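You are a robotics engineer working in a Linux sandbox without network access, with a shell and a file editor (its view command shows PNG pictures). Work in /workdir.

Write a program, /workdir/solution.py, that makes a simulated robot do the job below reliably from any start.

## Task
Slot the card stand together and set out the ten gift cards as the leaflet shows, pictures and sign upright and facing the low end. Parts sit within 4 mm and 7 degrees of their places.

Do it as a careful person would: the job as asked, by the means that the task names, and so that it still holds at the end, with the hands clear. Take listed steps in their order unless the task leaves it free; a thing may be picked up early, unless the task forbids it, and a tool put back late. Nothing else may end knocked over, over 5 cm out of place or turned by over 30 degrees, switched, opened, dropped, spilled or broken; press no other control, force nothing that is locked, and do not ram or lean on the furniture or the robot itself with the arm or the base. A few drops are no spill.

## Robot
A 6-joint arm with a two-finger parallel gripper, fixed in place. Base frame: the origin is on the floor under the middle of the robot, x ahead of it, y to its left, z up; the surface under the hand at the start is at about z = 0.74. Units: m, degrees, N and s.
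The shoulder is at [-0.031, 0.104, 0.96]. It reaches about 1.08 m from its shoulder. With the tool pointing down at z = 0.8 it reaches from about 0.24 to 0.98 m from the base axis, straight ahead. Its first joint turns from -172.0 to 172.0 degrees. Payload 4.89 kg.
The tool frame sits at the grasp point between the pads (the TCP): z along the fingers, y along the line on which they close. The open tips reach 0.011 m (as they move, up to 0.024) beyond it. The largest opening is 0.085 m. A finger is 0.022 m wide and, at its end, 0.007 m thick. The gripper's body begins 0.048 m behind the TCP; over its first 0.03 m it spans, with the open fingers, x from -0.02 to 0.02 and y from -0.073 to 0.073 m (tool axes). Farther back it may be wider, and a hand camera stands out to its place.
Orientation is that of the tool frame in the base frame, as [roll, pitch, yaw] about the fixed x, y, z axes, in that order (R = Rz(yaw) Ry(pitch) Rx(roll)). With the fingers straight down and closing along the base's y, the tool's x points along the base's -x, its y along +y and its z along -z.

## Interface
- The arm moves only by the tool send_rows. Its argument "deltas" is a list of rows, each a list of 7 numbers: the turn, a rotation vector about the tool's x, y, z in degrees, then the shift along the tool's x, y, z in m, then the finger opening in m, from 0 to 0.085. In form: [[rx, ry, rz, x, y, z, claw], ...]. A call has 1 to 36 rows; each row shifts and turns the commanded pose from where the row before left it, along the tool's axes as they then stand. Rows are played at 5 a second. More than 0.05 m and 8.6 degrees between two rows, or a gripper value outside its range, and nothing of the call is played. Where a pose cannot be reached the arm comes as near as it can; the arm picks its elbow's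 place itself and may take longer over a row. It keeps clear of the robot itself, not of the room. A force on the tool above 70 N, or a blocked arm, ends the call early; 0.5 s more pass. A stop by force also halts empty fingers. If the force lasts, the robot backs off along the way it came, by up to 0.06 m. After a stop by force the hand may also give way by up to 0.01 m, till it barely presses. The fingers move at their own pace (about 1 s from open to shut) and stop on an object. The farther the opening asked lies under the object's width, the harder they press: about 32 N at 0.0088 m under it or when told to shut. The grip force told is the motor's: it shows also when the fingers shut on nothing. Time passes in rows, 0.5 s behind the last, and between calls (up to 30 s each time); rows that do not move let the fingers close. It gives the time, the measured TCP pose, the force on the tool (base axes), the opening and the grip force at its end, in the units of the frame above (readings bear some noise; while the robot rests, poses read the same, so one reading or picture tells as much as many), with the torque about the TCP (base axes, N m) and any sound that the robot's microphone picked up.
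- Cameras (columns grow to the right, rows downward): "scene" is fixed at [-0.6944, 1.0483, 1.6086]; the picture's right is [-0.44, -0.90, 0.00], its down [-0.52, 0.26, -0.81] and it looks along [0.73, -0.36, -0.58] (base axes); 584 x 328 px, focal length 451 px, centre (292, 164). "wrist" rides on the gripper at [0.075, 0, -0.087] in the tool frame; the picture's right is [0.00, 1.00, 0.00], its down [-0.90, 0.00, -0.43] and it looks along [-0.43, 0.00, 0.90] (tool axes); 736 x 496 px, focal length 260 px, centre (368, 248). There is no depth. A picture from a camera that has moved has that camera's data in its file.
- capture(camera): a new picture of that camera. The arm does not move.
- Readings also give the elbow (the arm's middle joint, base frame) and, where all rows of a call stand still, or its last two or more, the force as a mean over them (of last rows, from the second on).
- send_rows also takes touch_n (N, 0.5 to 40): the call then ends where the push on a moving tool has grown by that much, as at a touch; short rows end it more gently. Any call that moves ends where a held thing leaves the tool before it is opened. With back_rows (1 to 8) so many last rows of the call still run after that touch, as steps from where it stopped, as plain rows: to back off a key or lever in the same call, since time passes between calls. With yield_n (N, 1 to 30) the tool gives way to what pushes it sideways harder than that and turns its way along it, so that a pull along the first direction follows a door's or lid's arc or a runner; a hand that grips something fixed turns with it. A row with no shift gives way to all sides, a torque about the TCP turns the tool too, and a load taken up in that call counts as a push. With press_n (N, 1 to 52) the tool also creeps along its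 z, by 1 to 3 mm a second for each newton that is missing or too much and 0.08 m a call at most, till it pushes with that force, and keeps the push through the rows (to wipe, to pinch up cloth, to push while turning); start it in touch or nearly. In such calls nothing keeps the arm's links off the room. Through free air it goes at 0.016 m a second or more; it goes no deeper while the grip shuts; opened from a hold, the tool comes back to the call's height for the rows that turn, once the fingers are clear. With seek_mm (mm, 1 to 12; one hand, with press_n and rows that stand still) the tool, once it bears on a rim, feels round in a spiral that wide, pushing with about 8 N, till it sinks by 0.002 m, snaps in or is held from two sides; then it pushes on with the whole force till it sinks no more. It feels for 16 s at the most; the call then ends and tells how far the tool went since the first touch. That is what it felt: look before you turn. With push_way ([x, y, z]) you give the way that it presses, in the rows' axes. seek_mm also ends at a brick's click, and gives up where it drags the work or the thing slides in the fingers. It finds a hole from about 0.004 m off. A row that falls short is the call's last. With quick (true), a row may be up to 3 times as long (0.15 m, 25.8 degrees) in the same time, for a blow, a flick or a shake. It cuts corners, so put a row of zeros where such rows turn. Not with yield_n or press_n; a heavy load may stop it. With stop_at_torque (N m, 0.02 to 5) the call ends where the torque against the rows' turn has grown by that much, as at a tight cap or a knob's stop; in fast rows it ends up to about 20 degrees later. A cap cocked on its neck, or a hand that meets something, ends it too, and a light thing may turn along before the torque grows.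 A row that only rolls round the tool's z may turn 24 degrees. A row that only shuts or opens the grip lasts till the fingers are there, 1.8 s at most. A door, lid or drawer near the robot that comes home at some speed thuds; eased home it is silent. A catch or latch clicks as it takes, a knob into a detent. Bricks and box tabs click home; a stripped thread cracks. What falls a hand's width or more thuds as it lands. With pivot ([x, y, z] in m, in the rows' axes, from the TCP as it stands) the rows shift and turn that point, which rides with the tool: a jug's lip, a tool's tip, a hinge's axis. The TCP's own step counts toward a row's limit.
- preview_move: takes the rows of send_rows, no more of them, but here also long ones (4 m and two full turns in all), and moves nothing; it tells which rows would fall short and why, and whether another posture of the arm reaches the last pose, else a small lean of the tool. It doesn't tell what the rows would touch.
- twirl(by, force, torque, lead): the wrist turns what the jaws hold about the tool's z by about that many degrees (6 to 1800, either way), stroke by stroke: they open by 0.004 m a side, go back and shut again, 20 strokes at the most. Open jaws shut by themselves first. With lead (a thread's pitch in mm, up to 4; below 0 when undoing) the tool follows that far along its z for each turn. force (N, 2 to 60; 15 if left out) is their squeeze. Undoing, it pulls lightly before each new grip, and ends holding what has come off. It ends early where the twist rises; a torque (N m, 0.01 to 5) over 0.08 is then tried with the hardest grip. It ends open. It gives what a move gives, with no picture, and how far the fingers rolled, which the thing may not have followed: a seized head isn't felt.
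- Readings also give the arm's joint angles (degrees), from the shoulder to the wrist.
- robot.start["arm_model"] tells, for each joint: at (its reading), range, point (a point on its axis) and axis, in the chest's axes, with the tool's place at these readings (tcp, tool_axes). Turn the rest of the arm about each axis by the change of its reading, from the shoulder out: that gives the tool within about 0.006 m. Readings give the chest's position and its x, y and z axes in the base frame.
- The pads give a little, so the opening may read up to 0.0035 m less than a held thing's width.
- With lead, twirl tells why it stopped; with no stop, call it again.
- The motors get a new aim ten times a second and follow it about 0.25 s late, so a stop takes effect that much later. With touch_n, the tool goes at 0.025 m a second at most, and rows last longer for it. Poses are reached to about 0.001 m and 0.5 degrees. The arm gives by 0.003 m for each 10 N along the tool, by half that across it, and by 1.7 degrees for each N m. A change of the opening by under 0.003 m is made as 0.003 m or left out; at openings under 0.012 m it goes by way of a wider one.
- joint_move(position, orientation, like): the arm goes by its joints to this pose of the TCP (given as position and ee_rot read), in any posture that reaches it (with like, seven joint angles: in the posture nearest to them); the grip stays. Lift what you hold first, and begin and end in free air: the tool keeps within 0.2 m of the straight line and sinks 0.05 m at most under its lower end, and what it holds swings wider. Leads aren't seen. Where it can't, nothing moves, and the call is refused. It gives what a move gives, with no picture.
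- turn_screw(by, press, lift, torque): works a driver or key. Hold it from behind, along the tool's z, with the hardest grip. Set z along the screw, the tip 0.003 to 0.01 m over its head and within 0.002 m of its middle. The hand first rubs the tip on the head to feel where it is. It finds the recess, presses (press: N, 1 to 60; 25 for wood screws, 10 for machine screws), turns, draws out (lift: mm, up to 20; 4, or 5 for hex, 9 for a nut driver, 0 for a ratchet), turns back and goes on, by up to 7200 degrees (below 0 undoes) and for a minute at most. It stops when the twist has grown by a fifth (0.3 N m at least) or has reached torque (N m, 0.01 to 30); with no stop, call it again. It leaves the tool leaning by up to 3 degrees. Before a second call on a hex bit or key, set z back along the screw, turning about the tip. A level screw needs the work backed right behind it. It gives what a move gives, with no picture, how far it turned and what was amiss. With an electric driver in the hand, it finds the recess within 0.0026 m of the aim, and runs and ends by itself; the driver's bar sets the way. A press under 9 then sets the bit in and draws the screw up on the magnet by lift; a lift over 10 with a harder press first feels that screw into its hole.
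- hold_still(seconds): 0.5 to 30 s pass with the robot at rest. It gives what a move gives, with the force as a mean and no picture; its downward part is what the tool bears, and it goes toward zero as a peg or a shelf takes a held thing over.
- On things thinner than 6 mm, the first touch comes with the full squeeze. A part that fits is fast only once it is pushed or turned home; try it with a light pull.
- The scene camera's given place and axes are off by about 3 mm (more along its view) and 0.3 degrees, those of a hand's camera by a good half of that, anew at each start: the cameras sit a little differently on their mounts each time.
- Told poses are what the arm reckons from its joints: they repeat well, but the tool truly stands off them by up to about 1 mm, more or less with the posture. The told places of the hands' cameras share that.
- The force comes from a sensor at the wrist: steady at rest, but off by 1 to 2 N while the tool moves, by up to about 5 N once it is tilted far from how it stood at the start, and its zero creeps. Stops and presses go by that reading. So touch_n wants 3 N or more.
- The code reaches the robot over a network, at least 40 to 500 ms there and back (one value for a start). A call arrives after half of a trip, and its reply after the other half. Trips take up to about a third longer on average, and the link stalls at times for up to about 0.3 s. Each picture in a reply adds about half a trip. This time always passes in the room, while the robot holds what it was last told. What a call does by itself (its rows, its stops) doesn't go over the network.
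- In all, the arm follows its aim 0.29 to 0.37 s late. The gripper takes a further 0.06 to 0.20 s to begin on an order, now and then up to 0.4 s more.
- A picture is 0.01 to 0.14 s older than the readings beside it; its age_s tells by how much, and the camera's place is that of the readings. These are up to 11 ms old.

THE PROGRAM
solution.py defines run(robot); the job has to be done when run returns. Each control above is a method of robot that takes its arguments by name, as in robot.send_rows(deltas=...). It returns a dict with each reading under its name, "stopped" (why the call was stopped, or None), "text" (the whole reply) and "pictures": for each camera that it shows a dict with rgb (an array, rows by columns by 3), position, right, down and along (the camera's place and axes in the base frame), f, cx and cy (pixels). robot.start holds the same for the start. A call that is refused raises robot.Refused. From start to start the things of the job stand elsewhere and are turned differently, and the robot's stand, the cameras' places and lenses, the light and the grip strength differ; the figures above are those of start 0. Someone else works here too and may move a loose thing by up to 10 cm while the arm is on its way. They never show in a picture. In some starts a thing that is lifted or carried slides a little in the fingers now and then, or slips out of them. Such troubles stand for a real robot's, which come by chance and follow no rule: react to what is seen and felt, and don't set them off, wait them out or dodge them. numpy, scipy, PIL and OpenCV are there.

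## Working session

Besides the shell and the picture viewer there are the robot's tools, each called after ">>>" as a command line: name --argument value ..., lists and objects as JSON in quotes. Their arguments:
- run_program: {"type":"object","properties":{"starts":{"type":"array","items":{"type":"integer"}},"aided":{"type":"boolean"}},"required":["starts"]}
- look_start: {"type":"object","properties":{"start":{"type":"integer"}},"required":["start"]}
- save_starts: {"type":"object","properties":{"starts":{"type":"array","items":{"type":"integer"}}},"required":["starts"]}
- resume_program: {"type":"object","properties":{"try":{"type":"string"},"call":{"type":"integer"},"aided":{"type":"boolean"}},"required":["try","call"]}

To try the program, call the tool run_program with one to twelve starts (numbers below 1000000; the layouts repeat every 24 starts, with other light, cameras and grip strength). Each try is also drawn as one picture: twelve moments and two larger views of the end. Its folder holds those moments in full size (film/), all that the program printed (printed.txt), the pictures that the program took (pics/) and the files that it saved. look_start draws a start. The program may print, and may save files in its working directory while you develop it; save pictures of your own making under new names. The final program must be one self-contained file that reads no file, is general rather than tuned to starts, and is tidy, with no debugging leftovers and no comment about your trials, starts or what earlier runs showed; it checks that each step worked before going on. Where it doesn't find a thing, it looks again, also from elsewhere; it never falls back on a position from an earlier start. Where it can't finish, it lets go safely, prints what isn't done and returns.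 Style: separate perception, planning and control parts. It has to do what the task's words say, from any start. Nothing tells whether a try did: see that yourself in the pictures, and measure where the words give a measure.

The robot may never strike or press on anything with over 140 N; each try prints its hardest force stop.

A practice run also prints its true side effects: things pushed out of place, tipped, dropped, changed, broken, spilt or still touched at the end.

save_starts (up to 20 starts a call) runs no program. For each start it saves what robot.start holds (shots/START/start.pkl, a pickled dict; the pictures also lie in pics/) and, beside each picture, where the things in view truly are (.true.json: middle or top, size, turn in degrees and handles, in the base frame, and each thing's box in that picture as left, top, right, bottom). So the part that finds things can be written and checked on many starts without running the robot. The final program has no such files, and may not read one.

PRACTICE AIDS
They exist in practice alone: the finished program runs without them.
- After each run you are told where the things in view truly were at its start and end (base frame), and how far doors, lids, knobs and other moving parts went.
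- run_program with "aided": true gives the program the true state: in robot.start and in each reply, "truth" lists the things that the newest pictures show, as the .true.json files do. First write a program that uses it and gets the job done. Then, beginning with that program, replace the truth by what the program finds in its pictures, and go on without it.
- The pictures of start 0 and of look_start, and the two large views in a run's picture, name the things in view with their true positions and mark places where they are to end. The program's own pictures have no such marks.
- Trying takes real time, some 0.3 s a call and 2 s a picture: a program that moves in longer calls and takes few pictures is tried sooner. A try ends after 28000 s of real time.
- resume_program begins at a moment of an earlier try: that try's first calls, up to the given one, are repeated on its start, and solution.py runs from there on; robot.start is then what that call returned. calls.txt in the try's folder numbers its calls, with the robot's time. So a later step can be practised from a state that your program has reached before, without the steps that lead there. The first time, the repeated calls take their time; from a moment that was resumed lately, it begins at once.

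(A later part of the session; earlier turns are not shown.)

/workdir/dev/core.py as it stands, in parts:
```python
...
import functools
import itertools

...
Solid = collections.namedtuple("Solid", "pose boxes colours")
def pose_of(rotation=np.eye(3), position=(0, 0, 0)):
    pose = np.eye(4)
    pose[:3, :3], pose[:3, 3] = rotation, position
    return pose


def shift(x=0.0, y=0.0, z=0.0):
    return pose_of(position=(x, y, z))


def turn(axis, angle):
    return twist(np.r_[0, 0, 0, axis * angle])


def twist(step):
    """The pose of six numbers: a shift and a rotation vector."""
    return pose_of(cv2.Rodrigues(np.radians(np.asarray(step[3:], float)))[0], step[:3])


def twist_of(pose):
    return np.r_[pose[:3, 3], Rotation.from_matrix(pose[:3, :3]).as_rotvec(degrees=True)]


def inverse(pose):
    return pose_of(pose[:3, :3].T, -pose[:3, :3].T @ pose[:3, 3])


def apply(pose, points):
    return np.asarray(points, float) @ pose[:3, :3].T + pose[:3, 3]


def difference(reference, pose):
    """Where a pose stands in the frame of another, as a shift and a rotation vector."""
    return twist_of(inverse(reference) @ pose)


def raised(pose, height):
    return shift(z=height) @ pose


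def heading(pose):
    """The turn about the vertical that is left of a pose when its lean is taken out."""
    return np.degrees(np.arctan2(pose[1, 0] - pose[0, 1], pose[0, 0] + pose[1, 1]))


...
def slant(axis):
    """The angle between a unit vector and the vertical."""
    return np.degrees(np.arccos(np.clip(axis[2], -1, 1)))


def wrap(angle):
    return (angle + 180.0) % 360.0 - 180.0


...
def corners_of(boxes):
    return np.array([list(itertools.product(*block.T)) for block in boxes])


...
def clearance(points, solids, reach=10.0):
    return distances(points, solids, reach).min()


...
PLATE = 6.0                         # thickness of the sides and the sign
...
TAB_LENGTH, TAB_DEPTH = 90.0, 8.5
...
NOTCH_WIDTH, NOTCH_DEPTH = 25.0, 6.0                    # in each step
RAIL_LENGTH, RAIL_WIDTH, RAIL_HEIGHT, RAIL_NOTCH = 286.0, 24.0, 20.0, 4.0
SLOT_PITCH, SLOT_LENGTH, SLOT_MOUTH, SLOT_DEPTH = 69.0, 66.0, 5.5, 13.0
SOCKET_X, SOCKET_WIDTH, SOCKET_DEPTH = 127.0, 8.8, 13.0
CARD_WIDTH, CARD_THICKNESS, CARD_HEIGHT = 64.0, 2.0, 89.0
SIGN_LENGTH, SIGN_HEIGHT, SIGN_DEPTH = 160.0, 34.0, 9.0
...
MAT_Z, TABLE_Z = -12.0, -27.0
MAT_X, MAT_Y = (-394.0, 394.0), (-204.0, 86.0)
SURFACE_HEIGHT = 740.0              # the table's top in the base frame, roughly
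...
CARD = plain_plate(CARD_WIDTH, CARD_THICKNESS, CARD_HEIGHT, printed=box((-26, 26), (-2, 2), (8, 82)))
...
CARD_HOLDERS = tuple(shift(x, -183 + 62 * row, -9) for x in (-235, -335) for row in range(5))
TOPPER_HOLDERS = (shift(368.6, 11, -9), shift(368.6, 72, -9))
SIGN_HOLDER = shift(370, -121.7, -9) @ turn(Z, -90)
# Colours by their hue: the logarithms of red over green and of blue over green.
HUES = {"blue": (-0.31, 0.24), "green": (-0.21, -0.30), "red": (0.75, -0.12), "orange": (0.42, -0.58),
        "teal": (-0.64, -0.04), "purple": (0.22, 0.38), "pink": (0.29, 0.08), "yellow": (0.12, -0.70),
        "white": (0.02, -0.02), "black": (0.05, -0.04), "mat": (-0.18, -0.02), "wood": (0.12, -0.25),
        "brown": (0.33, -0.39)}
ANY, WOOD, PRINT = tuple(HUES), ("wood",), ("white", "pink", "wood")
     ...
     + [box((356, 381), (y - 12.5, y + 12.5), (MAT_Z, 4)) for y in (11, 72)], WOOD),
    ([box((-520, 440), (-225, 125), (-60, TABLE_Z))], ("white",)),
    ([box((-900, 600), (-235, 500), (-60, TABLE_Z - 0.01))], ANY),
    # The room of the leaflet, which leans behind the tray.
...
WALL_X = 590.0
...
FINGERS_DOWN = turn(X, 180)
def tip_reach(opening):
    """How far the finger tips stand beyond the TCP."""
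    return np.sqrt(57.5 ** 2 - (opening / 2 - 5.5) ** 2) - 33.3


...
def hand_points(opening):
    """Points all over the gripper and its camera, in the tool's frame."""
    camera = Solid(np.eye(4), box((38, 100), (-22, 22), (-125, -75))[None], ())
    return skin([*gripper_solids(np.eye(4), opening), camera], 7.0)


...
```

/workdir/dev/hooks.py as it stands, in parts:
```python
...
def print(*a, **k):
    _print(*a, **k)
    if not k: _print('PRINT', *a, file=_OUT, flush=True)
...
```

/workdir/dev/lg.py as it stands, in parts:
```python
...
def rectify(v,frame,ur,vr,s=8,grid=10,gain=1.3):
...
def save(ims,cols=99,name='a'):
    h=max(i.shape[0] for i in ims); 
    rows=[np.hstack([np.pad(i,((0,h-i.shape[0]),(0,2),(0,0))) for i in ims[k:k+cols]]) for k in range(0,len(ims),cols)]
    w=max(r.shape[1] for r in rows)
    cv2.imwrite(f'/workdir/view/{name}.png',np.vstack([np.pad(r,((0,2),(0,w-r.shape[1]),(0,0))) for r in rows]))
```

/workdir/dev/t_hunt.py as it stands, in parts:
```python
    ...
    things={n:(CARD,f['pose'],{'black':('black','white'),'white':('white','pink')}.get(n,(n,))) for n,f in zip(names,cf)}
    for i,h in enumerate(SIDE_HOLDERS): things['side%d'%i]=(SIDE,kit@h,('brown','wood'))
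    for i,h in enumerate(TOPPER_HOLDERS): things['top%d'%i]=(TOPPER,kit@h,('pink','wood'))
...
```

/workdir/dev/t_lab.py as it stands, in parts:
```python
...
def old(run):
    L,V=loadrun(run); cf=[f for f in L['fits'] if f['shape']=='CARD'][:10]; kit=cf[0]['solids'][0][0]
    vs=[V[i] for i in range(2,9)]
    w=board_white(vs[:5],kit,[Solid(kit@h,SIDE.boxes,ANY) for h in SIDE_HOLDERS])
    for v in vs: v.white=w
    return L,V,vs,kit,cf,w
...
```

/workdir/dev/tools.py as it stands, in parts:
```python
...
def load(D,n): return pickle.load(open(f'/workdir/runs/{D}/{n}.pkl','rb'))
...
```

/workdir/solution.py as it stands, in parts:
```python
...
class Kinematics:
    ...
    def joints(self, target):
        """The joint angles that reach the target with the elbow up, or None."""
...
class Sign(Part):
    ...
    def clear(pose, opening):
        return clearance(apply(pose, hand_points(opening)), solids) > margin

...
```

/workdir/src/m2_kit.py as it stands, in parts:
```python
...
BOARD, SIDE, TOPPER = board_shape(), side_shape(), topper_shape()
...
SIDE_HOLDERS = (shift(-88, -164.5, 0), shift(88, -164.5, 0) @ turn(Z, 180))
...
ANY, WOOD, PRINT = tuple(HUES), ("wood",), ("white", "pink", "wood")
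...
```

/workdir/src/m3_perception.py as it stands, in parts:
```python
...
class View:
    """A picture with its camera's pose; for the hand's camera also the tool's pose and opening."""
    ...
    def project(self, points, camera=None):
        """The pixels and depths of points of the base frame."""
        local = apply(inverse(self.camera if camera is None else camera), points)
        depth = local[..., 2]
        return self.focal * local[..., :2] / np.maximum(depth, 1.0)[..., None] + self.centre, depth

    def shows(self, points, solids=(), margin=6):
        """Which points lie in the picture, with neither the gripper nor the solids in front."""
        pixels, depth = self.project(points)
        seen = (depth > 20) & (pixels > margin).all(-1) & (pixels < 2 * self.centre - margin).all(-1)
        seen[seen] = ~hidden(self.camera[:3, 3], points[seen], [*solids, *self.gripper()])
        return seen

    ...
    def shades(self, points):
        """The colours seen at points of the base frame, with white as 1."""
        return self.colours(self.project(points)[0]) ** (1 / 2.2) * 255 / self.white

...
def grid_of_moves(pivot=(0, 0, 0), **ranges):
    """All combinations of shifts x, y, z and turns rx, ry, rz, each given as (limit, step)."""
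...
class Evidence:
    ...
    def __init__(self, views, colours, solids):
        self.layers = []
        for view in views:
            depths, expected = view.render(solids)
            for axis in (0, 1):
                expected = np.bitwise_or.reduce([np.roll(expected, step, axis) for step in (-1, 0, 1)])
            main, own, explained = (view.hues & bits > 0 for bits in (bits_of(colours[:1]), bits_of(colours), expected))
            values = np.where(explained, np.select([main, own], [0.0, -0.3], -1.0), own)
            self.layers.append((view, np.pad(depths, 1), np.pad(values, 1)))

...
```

View /workdir/view/a.png

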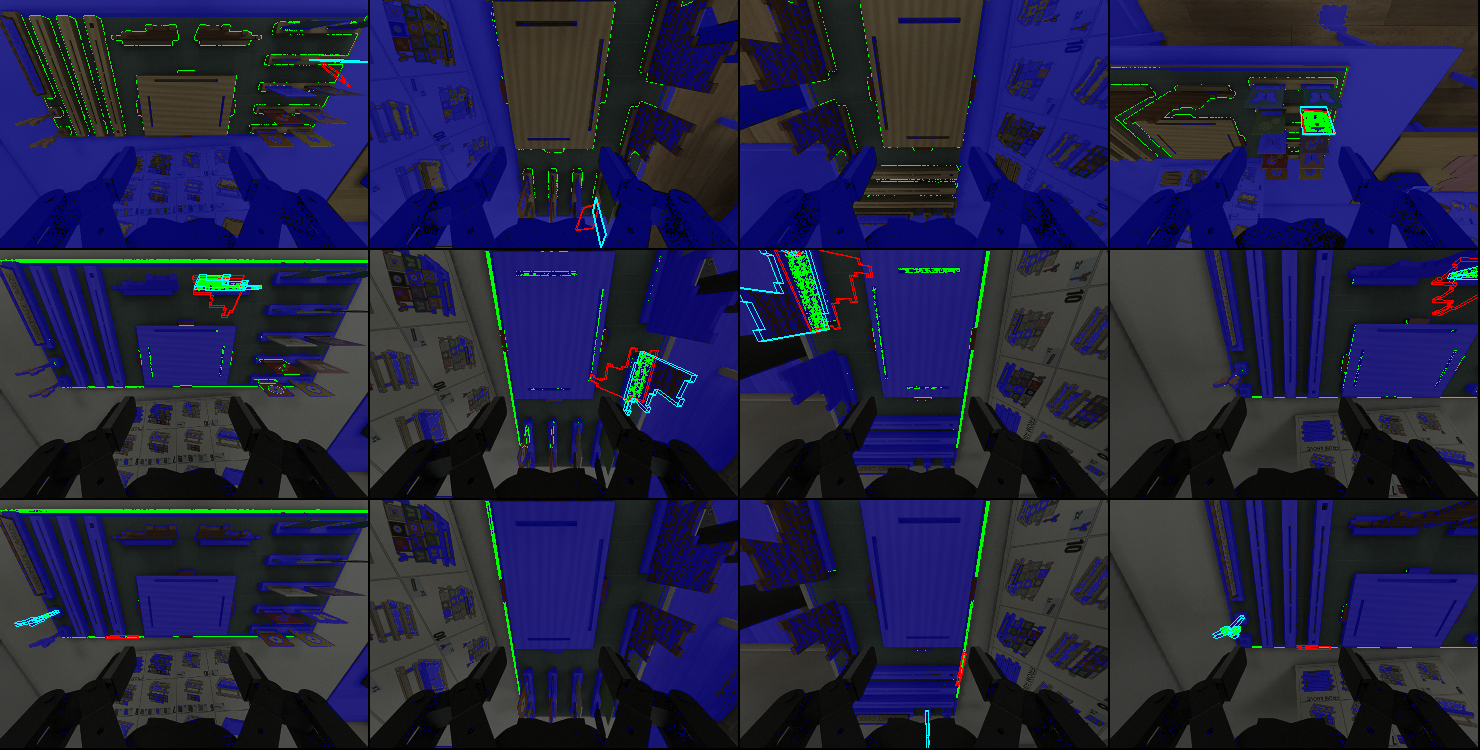

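```bash
cd /workdir/dev; cat > t_meas.py <<'E'
from t_lab import *
ims=[]
for run in ('16.3','17.4','17.0','17.9','17.2','17.7'):
    L,V,vs,kit,cf,w=old(run)
    # profiles across the tray's edges
    def prof(v,pts):
        h=v.hues; px=np.round(v.project(apply(kit,pts))[0]/2).astype(int).clip(0,[367,247]); l=np.log2(h[px[:,1],px[:,0]]).round().astype(int)
        k=np.flatnonzero(np.diff(l)); ax=np.ptp(pts,axis=0).argmax()
        return ANY[l[0]]+''.join(' %.0f %s'%(pts[i,ax]+.25,ANY[l[i+1]]) for i in k)
    y=np.arange(-260,-185,.5); print(run,'front',prof(vs[0],np.c_[0*y,y,0*y-12]),'| table',prof(vs[5],np.c_[0*y-300,y,0*y-27]))
    y=np.arange(70,110,.5); print('    back',prof(vs[3],np.c_[0*y-160,y,0*y-12]),'|',prof(vs[1],np.c_[0*y+60,y+16,0*y-12]))
    x=np.arange(-420,-382,.5); print('    left',prof(vs[5],np.c_[x,0*x-150,0*x-12]),'| right',prof(vs[6],np.c_[-x,0*x-20,0*x-12]))
    for v in (vs[1],vs[4],vs[5],vs[0]):
        pts=apply(kit@SIDE_HOLDERS[0],SIDE.tiles); pts=pts[v.shows(pts,[Solid(kit@SIDE_HOLDERS[0],SIDE.boxes,ANY)])]
        s=v.shades(pts); l=np.log(s+.03); print('       side',np.median(s,0),np.percentile(l[:,0]-l[:,1],[10,50,90]),np.percentile(l[:,2]-l[:,1],[10,50,90]))
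    ims.append(rectify(vs[0],kit@shift(z=-12)@turn(X,-90),(-420,420),(-250,130),s=.9,grid=0))
save(ims,2)
E
python3 t_meas.py
```

```text
16.3 front white -219 wood -212 mat | table wood -248 white -217 wood -207 mat -188 white
    back mat 94 wood 99 white | wood 91 mat 95 wood 100 white
    left white -398 wood -394 mat -389 teal | right white 400 wood 393 mat
       side [0.37 0.25 0.15] [0.16 0.35 0.41] [-0.54 -0.46 -0.21]
       side [0.4  0.27 0.16] [0.22 0.36 0.4 ] [-0.53 -0.45 -0.28]
       side [0.49 0.35 0.23] [0.16 0.33 0.38] [-0.44 -0.38 -0.21]
       side [0.44 0.33 0.24] [0.2  0.27 0.32] [-0.35 -0.28 -0.21]
17.4 front white -218 wood -213 white -211 mat | table wood -247 white -217 wood -207 white -205 mat -187 white
    back mat 93 white 95 wood 101 white | wood 91 mat 93 white 95 wood 100 white
    left white -400 wood -395 white -393 mat -388 teal | right white 400 wood 393 mat
       side [0.43 0.3  0.18] [0.16 0.35 0.38] [-0.48 -0.44 -0.22]
       side [0.4  0.27 0.16] [0.2  0.36 0.39] [-0.5  -0.46 -0.26]
       side [0.38 0.27 0.17] [0.15 0.34 0.37] [-0.44 -0.39 -0.24]
       side [0.45 0.33 0.24] [0.19 0.29 0.32] [-0.35 -0.3  -0.23]
17.0 front white -219 wood -213 white -211 mat | table wood -248 white -217 wood -207 white -205 mat -188 white -186 wood
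    back mat 93 wood 99 white | wood 92 mat 94 white 95 wood 100 white
    left white -399 wood -394 white -392 mat -389 teal | right white 400 wood 393 mat
       side [0.39 0.27 0.16] [0.15 0.36 0.38] [-0.46 -0.43 -0.21]
       side [0.43 0.29 0.18] [0.19 0.36 0.39] [-0.45 -0.43 -0.25]
       side [0.48 0.35 0.23] [0.18 0.34 0.37] [-0.42 -0.38 -0.23]
       side [0.44 0.33 0.24] [0.17 0.29 0.32] [-0.33 -0.29 -0.2 ]
17.9 front white -219 wood -213 mat | table wood -247 white -217 wood -209 white -207 mat -187 wood
    back mat 94 wood 99 white | wood 91 mat 93 white 95 wood 100 white
    left white -398 wood -393 white -391 mat -389 teal | right white 400 wood 393 mat
       side [0.41 0.29 0.18] [0.15 0.34 0.37] [-0.46 -0.42 -0.21]
       side [0.37 0.25 0.15] [0.19 0.34 0.38] [-0.47 -0.43 -0.25]
       side [0.36 0.26 0.17] [0.16 0.32 0.35] [-0.42 -0.37 -0.24]
       side [0.47 0.35 0.25] [0.16 0.27 0.31] [-0.33 -0.29 -0.21]
17.2 front white -219 wood -212 mat | table wood -248 white -217 wood -207 mat -188 wood
    back mat 92 white 95 wood 101 white | wood 90 white 92 mat 94 wood 100 white
    left white -398 wood -393 white -391 mat -389 teal | right white 401 wood 394 white 392 mat
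       side [0.4  0.27 0.17] [0.16 0.36 0.39] [-0.46 -0.43 -0.22]
       side [0.4  0.27 0.16] [0.23 0.36 0.39] [-0.46 -0.44 -0.27]
       side [0.35 0.24 0.16] [0.22 0.34 0.37] [-0.43 -0.38 -0.3 ]
       side [0.51 0.37 0.27] [0.21 0.29 0.33] [-0.34 -0.3  -0.22]
17.7 front wood -239 white -219 wood -214 white -212 mat | table wood -249 white -218 wood -207 mat -190 white -188 wood
    back mat 94 wood 99 white | wood 91 white 92 mat 94 white 96 wood 101 white
    left white -400 wood -393 mat -388 teal | right white 401 wood 394 mat
       side [0.39 0.27 0.16] [0.14 0.35 0.4 ] [-0.5  -0.43 -0.2 ]
       side [0.41 0.28 0.17] [0.24 0.36 0.4 ] [-0.5  -0.43 -0.25]
       side [0.47 0.33 0.22] [0.21 0.33 0.37] [-0.44 -0.37 -0.27]
       side [0.46 0.34 0.25] [0.2  0.28 0.33] [-0.32 -0.27 -0.2 ]
```

View /workdir/view/a.png

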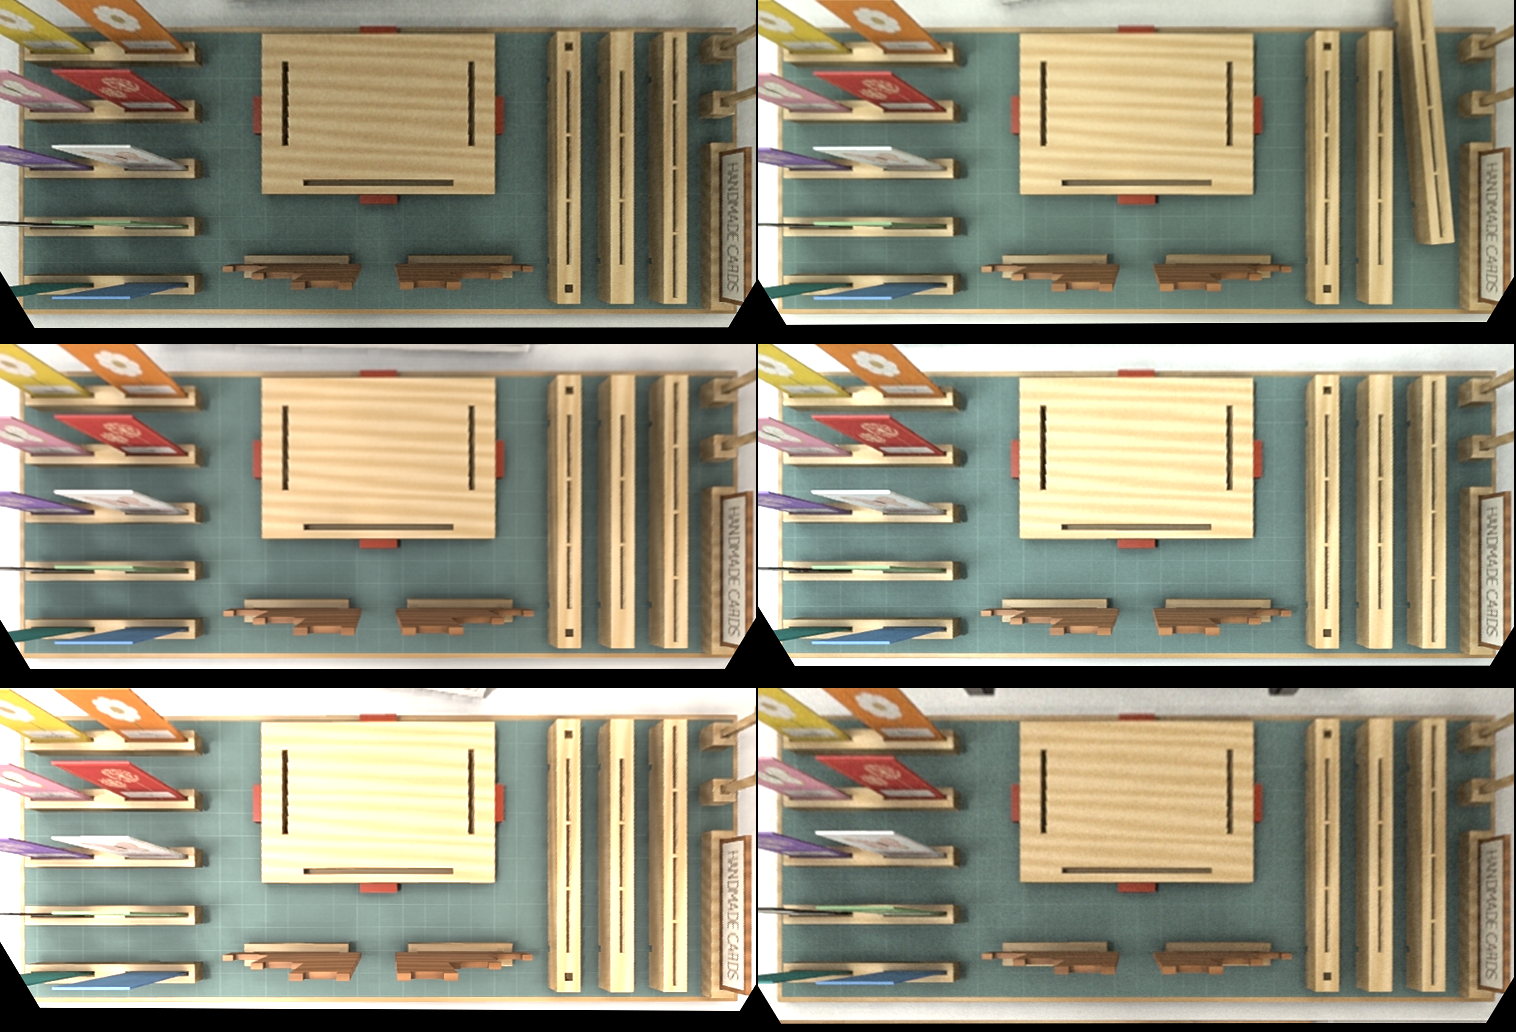

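```bash
cd /workdir; python3 - <<'E'
k=open('src/m2_kit.py').read()
k=k.replace("(-394.0, 394.0), (-204.0, 86.0)","(-393.0, 393.0), (-212.0, 94.0)")
k=k.replace("(-225, 125)","(-243, 115)").replace("(-235, 500)","(-250, 500)").replace('"brown": (0.33, -0.39)','"brown": (0.34, -0.42)').replace('"orange": (0.42, -0.58)','"orange": (0.44, -0.61)')
open('src/m2_kit.py','w').write(k)
p=open('src/m3_perception.py').read()
p=p.replace('''            values = np.where(explained, np.select([main, own], [0.0, -0.3], -1.0), own)
''','''            blobs = cv2.blur((own & ~explained).astype(np.float32), (3, 3)) > 0.5
            values = np.where(explained, np.select([main, own], [0.0, -0.3], -1.0), own & blobs)
''')
open('src/m3_perception.py','w').write(p)
E
cat > src/m4_planning.py <<'E'
# ======================================================================================
# Planning: reach and paths
# ======================================================================================

class Setback(Exception):
    """A step did not go as planned."""


class Dropped(Setback):
    """The part in the hand has slipped out."""


class Kinematics:
    """The arm's joints, from the model that the robot tells at the start."""

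    LINK_RADIUS = 58.0

    def __init__(self, start):
        model, chest = start["arm_model"], np.array(start["chest position"]) * 1000
        used = [i for i, axis in enumerate(model["axis"]) if np.any(axis)]
        self.at, self.range = np.array(model["at"])[used], np.array(model["range"])[used]
        self.axes = [np.array(model["axis"][i]) / np.linalg.norm(model["axis"][i]) for i in used]
        self.points = np.array(model["point"])[used] * 1000 + chest
        axes = Rotation.from_euler("xyz", start["ee_rot"], degrees=True).as_matrix()
        self.tool = pose_of(axes, np.array(model["tcp"]) * 1000 + chest)

    def azimuth(self, tool):
        """About what the first joint reads at this pose of the tool."""
        x, y, _ = apply(tool, (0, 0, -240)) - self.points[0]
        return np.degrees(np.arctan2(y, x)) - 10

    def roll(self, tool):
        """About what the last joint reads at this pose of the tool."""
        return wrap(self.azimuth(tool) + 180 - heading(tool @ FINGERS_DOWN))

    def posture(self, target):
        """The joints' angles and places with the tool at the target and the elbow up, or None."""
        angles = np.array([self.azimuth(target), 30, 80, 110, 90, self.roll(target)])
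        for _ in range(25):
            pose, axes, points = np.eye(4), [], []
            for axis, point, angle in zip(self.axes, self.points, angles - self.at):
                axes.append(pose[:3, :3] @ axis)
                points.append(apply(pose, point))
                pose = pose @ shift(*point) @ turn(axis, angle) @ shift(*-point)
            pose = pose @ self.tool
            lever = 300.0
            spin = Rotation.from_matrix(target[:3, :3] @ pose[:3, :3].T).as_rotvec()
            error = np.r_[target[:3, 3] - pose[:3, 3], spin * lever]
            if np.linalg.norm(error) < 0.5:
                return angles, np.array(points)
            jacobian = np.hstack([np.cross(axes, pose[:3, 3] - np.array(points)), np.array(axes) * lever]).T
            step = np.degrees(np.linalg.solve(jacobian.T @ jacobian + 100 * np.eye(6), jacobian.T @ error))
            angles = angles + step * min(1.0, 20 / np.abs(step).max())
        return None

    def line(self, start, end, step, angle):
        """Poses along a straight line, turning the way round that the last joint allows."""
        swing = wrap(self.azimuth(end) - self.azimuth(start)) - (self.roll(end) - self.roll(start))
        if np.linalg.norm(difference(start, end)[3:]) < 20 and abs(swing) < 90:
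            swing = 0.0
        rest = twist_of(inverse(start) @ turn(Z, -swing) @ end)[3:]
        travel = end[:3, 3] - start[:3, 3]
        count = max(np.linalg.norm(travel) / step, (abs(swing) + np.linalg.norm(rest)) / angle)
        count = max(1, int(np.ceil(count - 1e-6)))
        return [pose_of((turn(Z, swing * s) @ start @ twist(np.r_[0, 0, 0, rest * s]))[:3, :3],
                        start[:3, 3] + travel * s) for s in np.arange(1, count + 1) / count]


class Room:
    """The known things around the robot, and what they leave free for the arm and the hand."""

    CELL, EXTENT, HEADROOM = 4.0, 900.0, 12.0

    def __init__(self, kinematics, kit, solids):
        self.kinematics, self.kit, self.into_kit, self.solids = kinematics, kit, inverse(kit), solids

    def fits(self, tool, opening, margin):
        """Whether the hand is clear of all else."""
        points = hand_points(opening)
        return all(clearance(apply(tool, some), self.solids, margin + 1) > margin for some in (points[::11], points))

    def reaches(self, tool, bend=22.0):
        """Whether the arm gets there with a bent elbow, no joint near its end and its links clear."""
        posture = self.kinematics.posture(tool)
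        if posture is None:
            return False
        (angles, joints), limits, radius = posture, self.kinematics.range, self.kinematics.LINK_RADIUS
        links = np.concatenate([np.linspace(a, b, 4) for a, b in zip(joints[2:], joints[3:])])
        return (angles[2] > bend and 22 < angles[4] < 158
                and np.all(angles > limits[:, 0] + 8) and np.all(angles < limits[:, 1] - 8)
                and apply(self.into_kit, links)[:, 0].max() < WALL_X - radius
                and clearance(links, self.solids, radius + 9) > radius + 8)

    def works_at(self, tool):
        """Whether the arm gets there, and from there well up."""
        return self.reaches(tool) and self.reaches(raised(tool, 100), bend=14)

    def cells(self, points):
        return np.clip((points[:, :2] + self.EXTENT) / self.CELL, 0, 2 * self.EXTENT / self.CELL - 1).astype(np.int32)

    @functools.cached_property
    def skyline(self):
        """The height of the tallest thing near each place."""
        heights = np.full((int(2 * self.EXTENT / self.CELL),) * 2, TABLE_Z, np.float32)
        blocks = [block for pose, boxes, _ in self.solids for block in apply(self.into_kit @ pose, corners_of(boxes))]
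        for corners in sorted(blocks, key=lambda c: c[:, 2].max()):
            cv2.fillConvexPoly(heights, cv2.convexHull(self.cells(corners)), float(corners[:, 2].max()))
        return cv2.dilate(heights, np.ones((5, 5)))

    def lift(self, tool, points):
        """How far the tool must rise for the points that ride on it to be clear."""
        points = apply(self.into_kit @ tool, points)
        column, row = self.cells(points).T
        return max(0.0, (self.skyline[row, column] + self.HEADROOM - points[:, 2]).max())

    def route(self, start, goal, points):
        """A way from over the start to over the goal that stays low, but clears everything."""
        line = [start, *self.kinematics.line(start, goal, 10.0, 2.5)]
        levels, index = np.array([pose[2, 3] for pose in line]), np.arange(len(line))
        lifts = np.array([self.lift(pose, points) for pose in line])
        apart = np.abs(index[:, None] - index)
        needed = np.where(lifts > 0, levels + lifts, -np.inf) - 8.0 * np.maximum(apart - 2, 0)
        return [raised(pose, max(0.0, lift)) for pose, lift in zip(line, needed.max(1) - levels)]

    def viewpoints(self, place, height=150.0):
        """Poses of the hand from which its camera sees a place in the kit's frame from all sides."""
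        for facing in (-90, 180, 90, 0, -135, -45, 135, 45):
            for tilt in (-20, -8):
                tool = hand_pose(self.kit, *place, facing, tilt) @ shift(30, 0, -height)
                tool = raised(tool, self.lift(tool, hand_points(85.0)))
                if self.reaches(tool, bend=14):
                    yield tool
                    break


def grasp_pose(x, z, opening, facing=0.0, lean=0.0):
    """The tool's pose in a part's frame with the finger tips at (x, z), closing along its y.

    facing 0 puts the camera toward the part's +x, 180 toward -x; lean tips the hand toward +x.
    """
    return shift(x, 0, z) @ turn(Y, lean) @ turn(Z, facing) @ FINGERS_DOWN @ shift(z=-tip_reach(opening))


def hand_pose(frame, x, y, z, facing=-90.0, tilt=0.0):
    """The hand over a place; a tilt above zero turns the fingers toward the camera's side."""
    return frame @ shift(x, y, z) @ turn(Z, facing) @ FINGERS_DOWN @ turn(Y, tilt)


# ======================================================================================
# Planning: how each kind of part is handled
# ======================================================================================

def spiral(pitch_x, pitch_y, count):
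    """Offsets around a place, the nearest first."""
    cells = sorted(itertools.product(range(-4, 5), repeat=2), key=lambda c: np.hypot(*c))
    return [(i * pitch_x, j * pitch_y) for i, j in cells[:count]]


class Part:
    """A piece of the kit.  Its origin lies where it is set in; the fingers close along its y."""

    colours = WOOD              # by which it is known, the main one first
    width = PLATE               # between the pads
    gaps = (12.0, 9.0, 5.0, 3.0)    # room left beside it for each finger, the most first
    release = 4.0               # how far each finger backs off to let go
    hover = 32.0                # height over the grasp from which the fingers come down
    aside = 80.0                # how far beside that it is looked at, so that its face shows
    rim = TAB_DEPTH             # height over its seat at which it begins to go in
    sag = 15.0                  # how much lower it may hang after a slide in the fingers
    tilt = 0.0                  # it goes in with its top leaning toward the low end by this much
    press, squaring = 4.0, 4.0  # newtons with which it is pushed home, and flat onto the rim
    home = 1.5                  # it can't be blocked at less than this over its seat
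    turns = (0,)                # turns about z after which it looks the same
    play = (0.7, 0.5, 0.3, 3.0, 0.3, 0.4)       # how freely it stands in a slot
    wobbles, reaches = grid_of_moves(rx=(7, 0.5)), (3, 2, 2)
    offsets = spiral(0.7, 0.7, 21)              # where to try when it does not go in
    holders = ()                # where on the tray it can be stood

    def __init__(self, name, shape, pose, bearers=(), place=None):
        self.name, self.shape, self.pose, self.bearers, self.place = name, shape, pose, bearers, place
        self.done, self.last_seen = False, None

    def solid(self):
        return Solid(self.pose, self.shape.boxes, self.colours)

    def obstacle(self):
        return self.solid()

    def seat(self):
        bearer = self.bearers[0].pose
        return shift(*apply(bearer, self.place[:3, 3])) @ turn(Z, heading(bearer @ self.place))

    def entering(self, seat, x=0.0, y=0.0, z=0.0):
        """Its pose on the way in, at an offset from the seat."""
        return seat @ shift(x, y, z) @ turn(X, self.tilt)

    def misplacement(self, seat):
        return min((difference(seat, self.pose @ turn(Z, angle)) for angle in self.turns),
                   key=lambda error: np.linalg.norm(error[3:]))

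    def sits_in(self, seat):
        return self.pose is not None and np.all(np.abs(self.misplacement(seat)) < self.tolerance)


class Side(Part):
    colours, aside, sag, press, squaring = ("brown", "wood", "orange"), 60.0, 22.0, 8.0, 14.0
    tolerance = (2.0, 2.0, 1.5, 3.0, 1.2, 2.0)
    holders = SIDE_HOLDERS

    def grasps(self):
        return [grasp_pose(10, 36, self.width, facing) for facing in (180, 0)]


class Rail(Part):
    """It goes in tilted: its front edge finds the steps' notches, and the hand clears the rail above."""

    colours, width, gaps, release = ("wood", "brown"), RAIL_WIDTH, (7.0, 4.0, 2.0, 1.2), 2.5
    hover, aside, rim, sag, tilt, turns = 45.0, 0.0, NOTCH_DEPTH + RAIL_NOTCH, 20.0, 8.0, (0, 180)
    play = (2.0, 2.0, 1.5, 0.5, 0.6, 1.0)
    wobbles, reaches = [np.eye(4)], (5, 3, 2, 2)
    offsets = (0.0, 0.6, -0.6, 1.2, -1.2, 0.3, -0.3, 0.9, -0.9, 1.8, -1.8)
    tolerance = (3.0, 2.5, 1.4, 3.0, 0.6, 1.0)

    def seat(self):
        board, *sides = self.bearers
        notches = [apply(inverse(board.pose) @ side.pose, self.place) for side in sides]
        x, y, _ = np.mean(notches, axis=0)
        return board.pose @ shift(x, y, self.place[2] + RAIL_HEIGHT - self.rim)

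    def entering(self, seat, x=0.0, y=0.0, z=0.0):
        ceiling = RAIL_NOTCH - RAIL_HEIGHT
        rise = RAIL_WIDTH / 2 * np.sin(np.radians(self.tilt))
        return seat @ shift(x, y, z + ceiling + rise) @ turn(X, self.tilt) @ shift(z=-ceiling)

    def grasps(self):
        return [grasp_pose(x, -depth, self.width, facing) for x in (0, 20, -20, 40, -40, 60, -60, 80, -80)
                for depth in (12, 9, 7, 5.5) for facing in (0, 180)]


class Card(Part):
    width, gaps, hover, rim, tilt, home = CARD_THICKNESS, (14.0, 9.0, 6.0, 4.0), 30.0, SLOT_DEPTH, -1.7, 7.0
    offsets = spiral(1.0, 1.3, 21)
    tolerance = (2.5, 2.5, 2.5, 6.9, 2.5, 3.0)
    holders = CARD_HOLDERS

    def __init__(self, colour, *details):
        super().__init__(f"{colour} card", CARD, None, *details)
        self.colours = {"black": ("black", "white"), "white": ("white", "pink")}.get(colour, (colour,))

    def solid(self):
        return Solid(self.pose, self.shape.boxes, self.colours + PRINT)

    def obstacle(self):
        """A touch merely tips a card upright in its seat."""
        return self.solid()._replace(pose=self.seat()) if self.done else self.solid()

    def grasps(self):
        return [grasp_pose(0, CARD_HEIGHT - depth, self.width, facing, lean) for lean in (0, 15, 25, 35, 45)
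                for facing in (0, 180) for depth in (18, 15, 12)]


class Topper(Part):
    colours, rim, home, turns = ("pink", "wood", "white"), SOCKET_DEPTH, 8.0, (0, 180)
    play = (0.5, 0.5, 0.3, 3.0, 3.0, 3.0)
    wobbles = grid_of_moves(rx=(5, 1), ry=(5, 1))
    tolerance = (2.0, 2.0, 2.5, 6.0, 6.0, 6.9)
    holders = TOPPER_HOLDERS

    def grasps(self):
        return [grasp_pose(0, 65, self.width, facing, lean) for lean in (0, 15, 25) for facing in (0, 180)]


class Sign(Part):
    """It is held by one end with the hand leaning outward, clear of the cards behind its slot."""

    colours, release, rim, sag, tilt = ("brown", "white", "wood", "orange"), 3.0, SIGN_DEPTH, 30.0, 3.0
    press, squaring, home = 6.0, 8.0, 2.5
    tolerance = (2.0, 2.0, 2.0, 6.9, 1.2, 2.0)
    holders = (SIGN_HOLDER,)

    def grasps(self):
        return [grasp_pose(end * x, z, self.width, facing if end > 0 else 180 - facing, end * lean)
                for x, z, lean in ((66, 20, 55), (70, 24, 50), (74, 24, 55)) for end in (1, -1) for facing in (180, 0)]


Move = collections.namedtuple("Move", "start grasp opening stopover")


def plan_grasp(room, part, start, seat, margin):
    """The first grasp that is in reach and clear of all else, both at the part's start and at the seat.

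    Returns the part's pose as it is to be taken, the tool's pose in that frame and the opening; or None.
    """
    for grasp in part.grasps():
        seated = part.entering(seat) @ grasp
        openings = part.width, part.width + 2 * part.release
        if all(room.fits(seated, opening, margin) for opening in openings) and room.works_at(seated):
            for angle in part.turns:
                pose = start @ turn(Z, angle)
                opening = next((part.width + 2 * gap for gap in part.gaps
                                if room.fits(pose @ grasp, part.width + 2 * gap, margin)), None)
                if opening and slant(-(pose @ grasp)[:3, 2]) < 62 and room.works_at(pose @ grasp):
                    return pose, grasp, opening
    return None


def plan_move(room, part, start, stopovers):
    """How to take the part to its seat, or to a stopover where the grasp can be changed; or None."""
    for margin in (1.5, 0.3):
        plan = plan_grasp(room, part, start, part.seat(), margin)
        if plan:
            return Move(*plan, None)
        for stopover in stopovers:
            plan = plan_grasp(room, part, start, stopover, margin)
            if plan and plan_grasp(room, part, stopover, part.seat(), margin + 1):
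                return Move(*plan, stopover)
    return None


E
cat > src/m5_control.py <<'E'
# ======================================================================================
# Control
# ======================================================================================

class Arm:
    """Absolute moves, the grip, forces and pictures, on top of the robot's relative rows."""

    def __init__(self, robot):
        self.robot, self.kinematics = robot, Kinematics(robot.start)
        self.take_readings(robot.start)
        self.aim, self.claw = self.pose.copy(), min(self.opening, 85.0)
        self.holding = None         # the width of what is in the fingers
        self.mount_error, self.mounts, self.white = np.eye(4), [], None

    def take_readings(self, reply):
        axes = Rotation.from_euler("xyz", reply["ee_rot"], degrees=True).as_matrix()
        self.pose = pose_of(axes, np.array(reply["position"]) * 1000)
        self.force, self.opening = np.array(reply["wrist_force"], float), reply["grip_width"] * 1000

    def play(self, poses, rest=0, **options):
        """Sends poses as rows, then rests for so many rows; returns why the arm stopped, if it did."""
        poses, stopped = [*poses, *[None] * rest], None
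        while poses and not stopped:
            rows, aims = [], [self.aim]
            for pose in poses[:36]:
                step = np.zeros(6) if pose is None else difference(aims[-1], pose)
                step = np.r_[step[:3].round(1), step[3:].round(2)]
                aims.append(aims[-1] @ twist(step))
                rows.append([*step[3:].tolist(), *(step[:3] / 1000).round(4).tolist(), round(self.claw / 1000, 4)])
            try:
                reply = self.robot.send_rows(deltas=rows, **options)
            except self.robot.Refused as refusal:
                raise Setback(f"a move was refused: {refusal}") from refusal
            self.take_readings(reply)
            poses, stopped = poses[36:], reply["stopped"]
            self.aim = self.aim_after(stopped, aims) if stopped else aims[-1]
            if self.holding and (self.opening < 0.4 * self.holding or "left the tool" in (stopped or "")):
                self.holding = None
                raise Dropped("it slipped out of the fingers")
        return stopped

    def aim_after(self, stopped, aims):
        """The commanded pose after a stop: on the stopped row's line, or else the measured one."""
        row = re.search(r"row (\d+)", stopped)
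        if not row or "row's line" not in stopped:
            return self.pose.copy()
        start, end = aims[int(row[1]) - 1], aims[int(row[1])]
        run = difference(start, end)
        length = run[:3] @ run[:3]
        return start @ twist(run * (difference(start, self.pose)[:3] @ run[:3] / length if length > 0.01 else 1.0))

    def path(self, *targets, step=40.0, angle=8.0):
        """Straight lines through the targets, with a pause at each corner."""
        poses, start = [], self.aim
        for target in targets:
            poses += [start] * bool(poses) + self.kinematics.line(start, target, step, angle)
            start = target
        return poses

    def follow(self, poses, rest=2):
        """A move through free air; the aim is kept in step with where the tool really went."""
        stopped = self.play(poses, rest)
        if stopped:
            raise Setback(f"the arm was stopped: {stopped}")
        error = difference(self.aim, self.pose)
        astray = np.linalg.norm(error[:3]) > 1.5 or np.linalg.norm(error[3:]) > 0.8
        self.aim = self.aim @ twist(error * (1.0 if astray else 0.15))

    def move(self, *targets, step=40.0, angle=8.0, rest=2):
        self.follow(self.path(*targets, step=step, angle=angle), rest)

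    def sweep(self, route, goal):
        """Rises to the route, follows it, and comes down to the goal."""
        fine = [pose for a, b in zip(route, route[1:]) for pose in self.kinematics.line(a, b, 14.0, 2.6)]
        rise = self.kinematics.line(self.aim, route[0], 30.0, 8.0)
        descent = self.kinematics.line(route[-1], goal, 25.0, 8.0)
        self.follow([*rise, None, *fine[2::3], route[-1], None, *descent])

    def feel(self, *targets, limit, step=2.0):
        """A slow move that ends where it meets limit newtons; returns whether it did."""
        return self.play(self.path(*targets, step=step, angle=step), rest=2, touch_n=limit) is not None

    def grip(self, opening):
        self.claw, self.holding = float(opening), None
        self.play([], rest=1)

    def view_of(self, picture):
        view = View(picture, opening=self.opening, white=self.white)
        self.mounts.append(twist_of(inverse(self.pose) @ view.camera))
        view.tool = view.camera @ inverse(twist(np.mean(self.mounts, axis=0)))
        view.camera = view.camera @ self.mount_error
        return view

    def look(self):
        return self.view_of(self.robot.capture(camera="wrist")["pictures"]["wrist"])

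    def look_from_afar(self):
        return View(self.robot.capture(camera="scene")["pictures"]["scene"])


E
sed -i 's/^import itertools$/import itertools\nimport re/' src/m1_geometry.py; cat src/m[1-5]*.py > dev/core.py; cd dev; sed -i "s/('brown','wood'))/('brown','wood','orange'))/" t_hunt.py; python3 t_hunt.py; cd ..; python3 - <<'E'
import pickle,numpy as np
L=pickle.load(open('runs/016_start3/log.pkl','rb'))
n,a,o=L['calls'][269]; print(o.keys()); print(np.round(a['deltas'],4)[:14].tolist()); print(o['stopped'])
for i in (268,269,270): print(L['calls'][i][2]['position'],np.array(L['calls'][i][1]['deltas'])[:,3:6].sum(0))
E
```

```text
16.3 black 0.3 2.2 [[-13.7, 31.5, -28.5], [-15.9, 35.2, -33.1]] [-55. -90.  12.] share 0.97 true 0.69 [2922. 1762.]
16.3 side0 0.2 4.1 [[-1.7, -1.7, -3.2], [0.9, -2.2, -3.4]] [ 0.  2. -1.] share 0.60 true 0.55 [8276. 7586.]
16.3 top0 0.2 2.4 [[49.9, 36.9, -75.1], [29.8, 54.0, -81.7]] [-71. -38.  50.] share 0.65 true 0.15 [254. 276.]
dict_keys(['stopped', 'text', 'clock', 'position', 'ee_rot', 'wrist_force', 'mean force', 'torque', 'grip_width', 'grip_force', 'joint angles', 'elbow', "joints allow a turn about the tool's z of", 'chest position', 'chest axes', 'stopped in row 10'])
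[[-0.01, 0.01, -0.02, 0.0, -0.0001, 0.0042, 0.0202], [-0.0, 0.0, -0.0, 0.0, 0.0, -0.0, 0.0202], [-0.0, 0.0, -0.0, 0.0, 0.0, 0.0043, 0.0202], [-0.0, 0.0, -0.0, 0.0, 0.0, 0.0043, 0.0202], [-0.0, 0.0, -0.0, 0.0, 0.0, 0.0044, 0.0202], [-0.0, 0.0, -0.0, 0.0, 0.0, 0.0043, 0.0202], [-0.0, 0.0, -0.0, 0.0, 0.0, 0.0043, 0.0202], [-0.0, 0.0, -0.0, 0.0, 0.0, 0.0044, 0.0202], [0.0, 0.0, 0.0, 0.0, 0.0, 0.0, 0.0202], [0.0, 0.0, 0.0, 0.0, 0.0, 0.0, 0.0202], [0.0, 0.0, 0.0, 0.0, 0.0, 0.0, 0.0202]]
stopped in row 10: the force on the tool changed by as much as was asked; the commanded pose now lies on the row's line, as far along as the tool got
[0.0918, 0.7505, 0.8885] [-0.0003 -0.0211  0.0043]
[0.0937, 0.753, 0.8628] [ 0.     -0.0001  0.0302]
[0.0942, 0.753, 0.8926] [ 0.     -0.0033 -0.0298]
```

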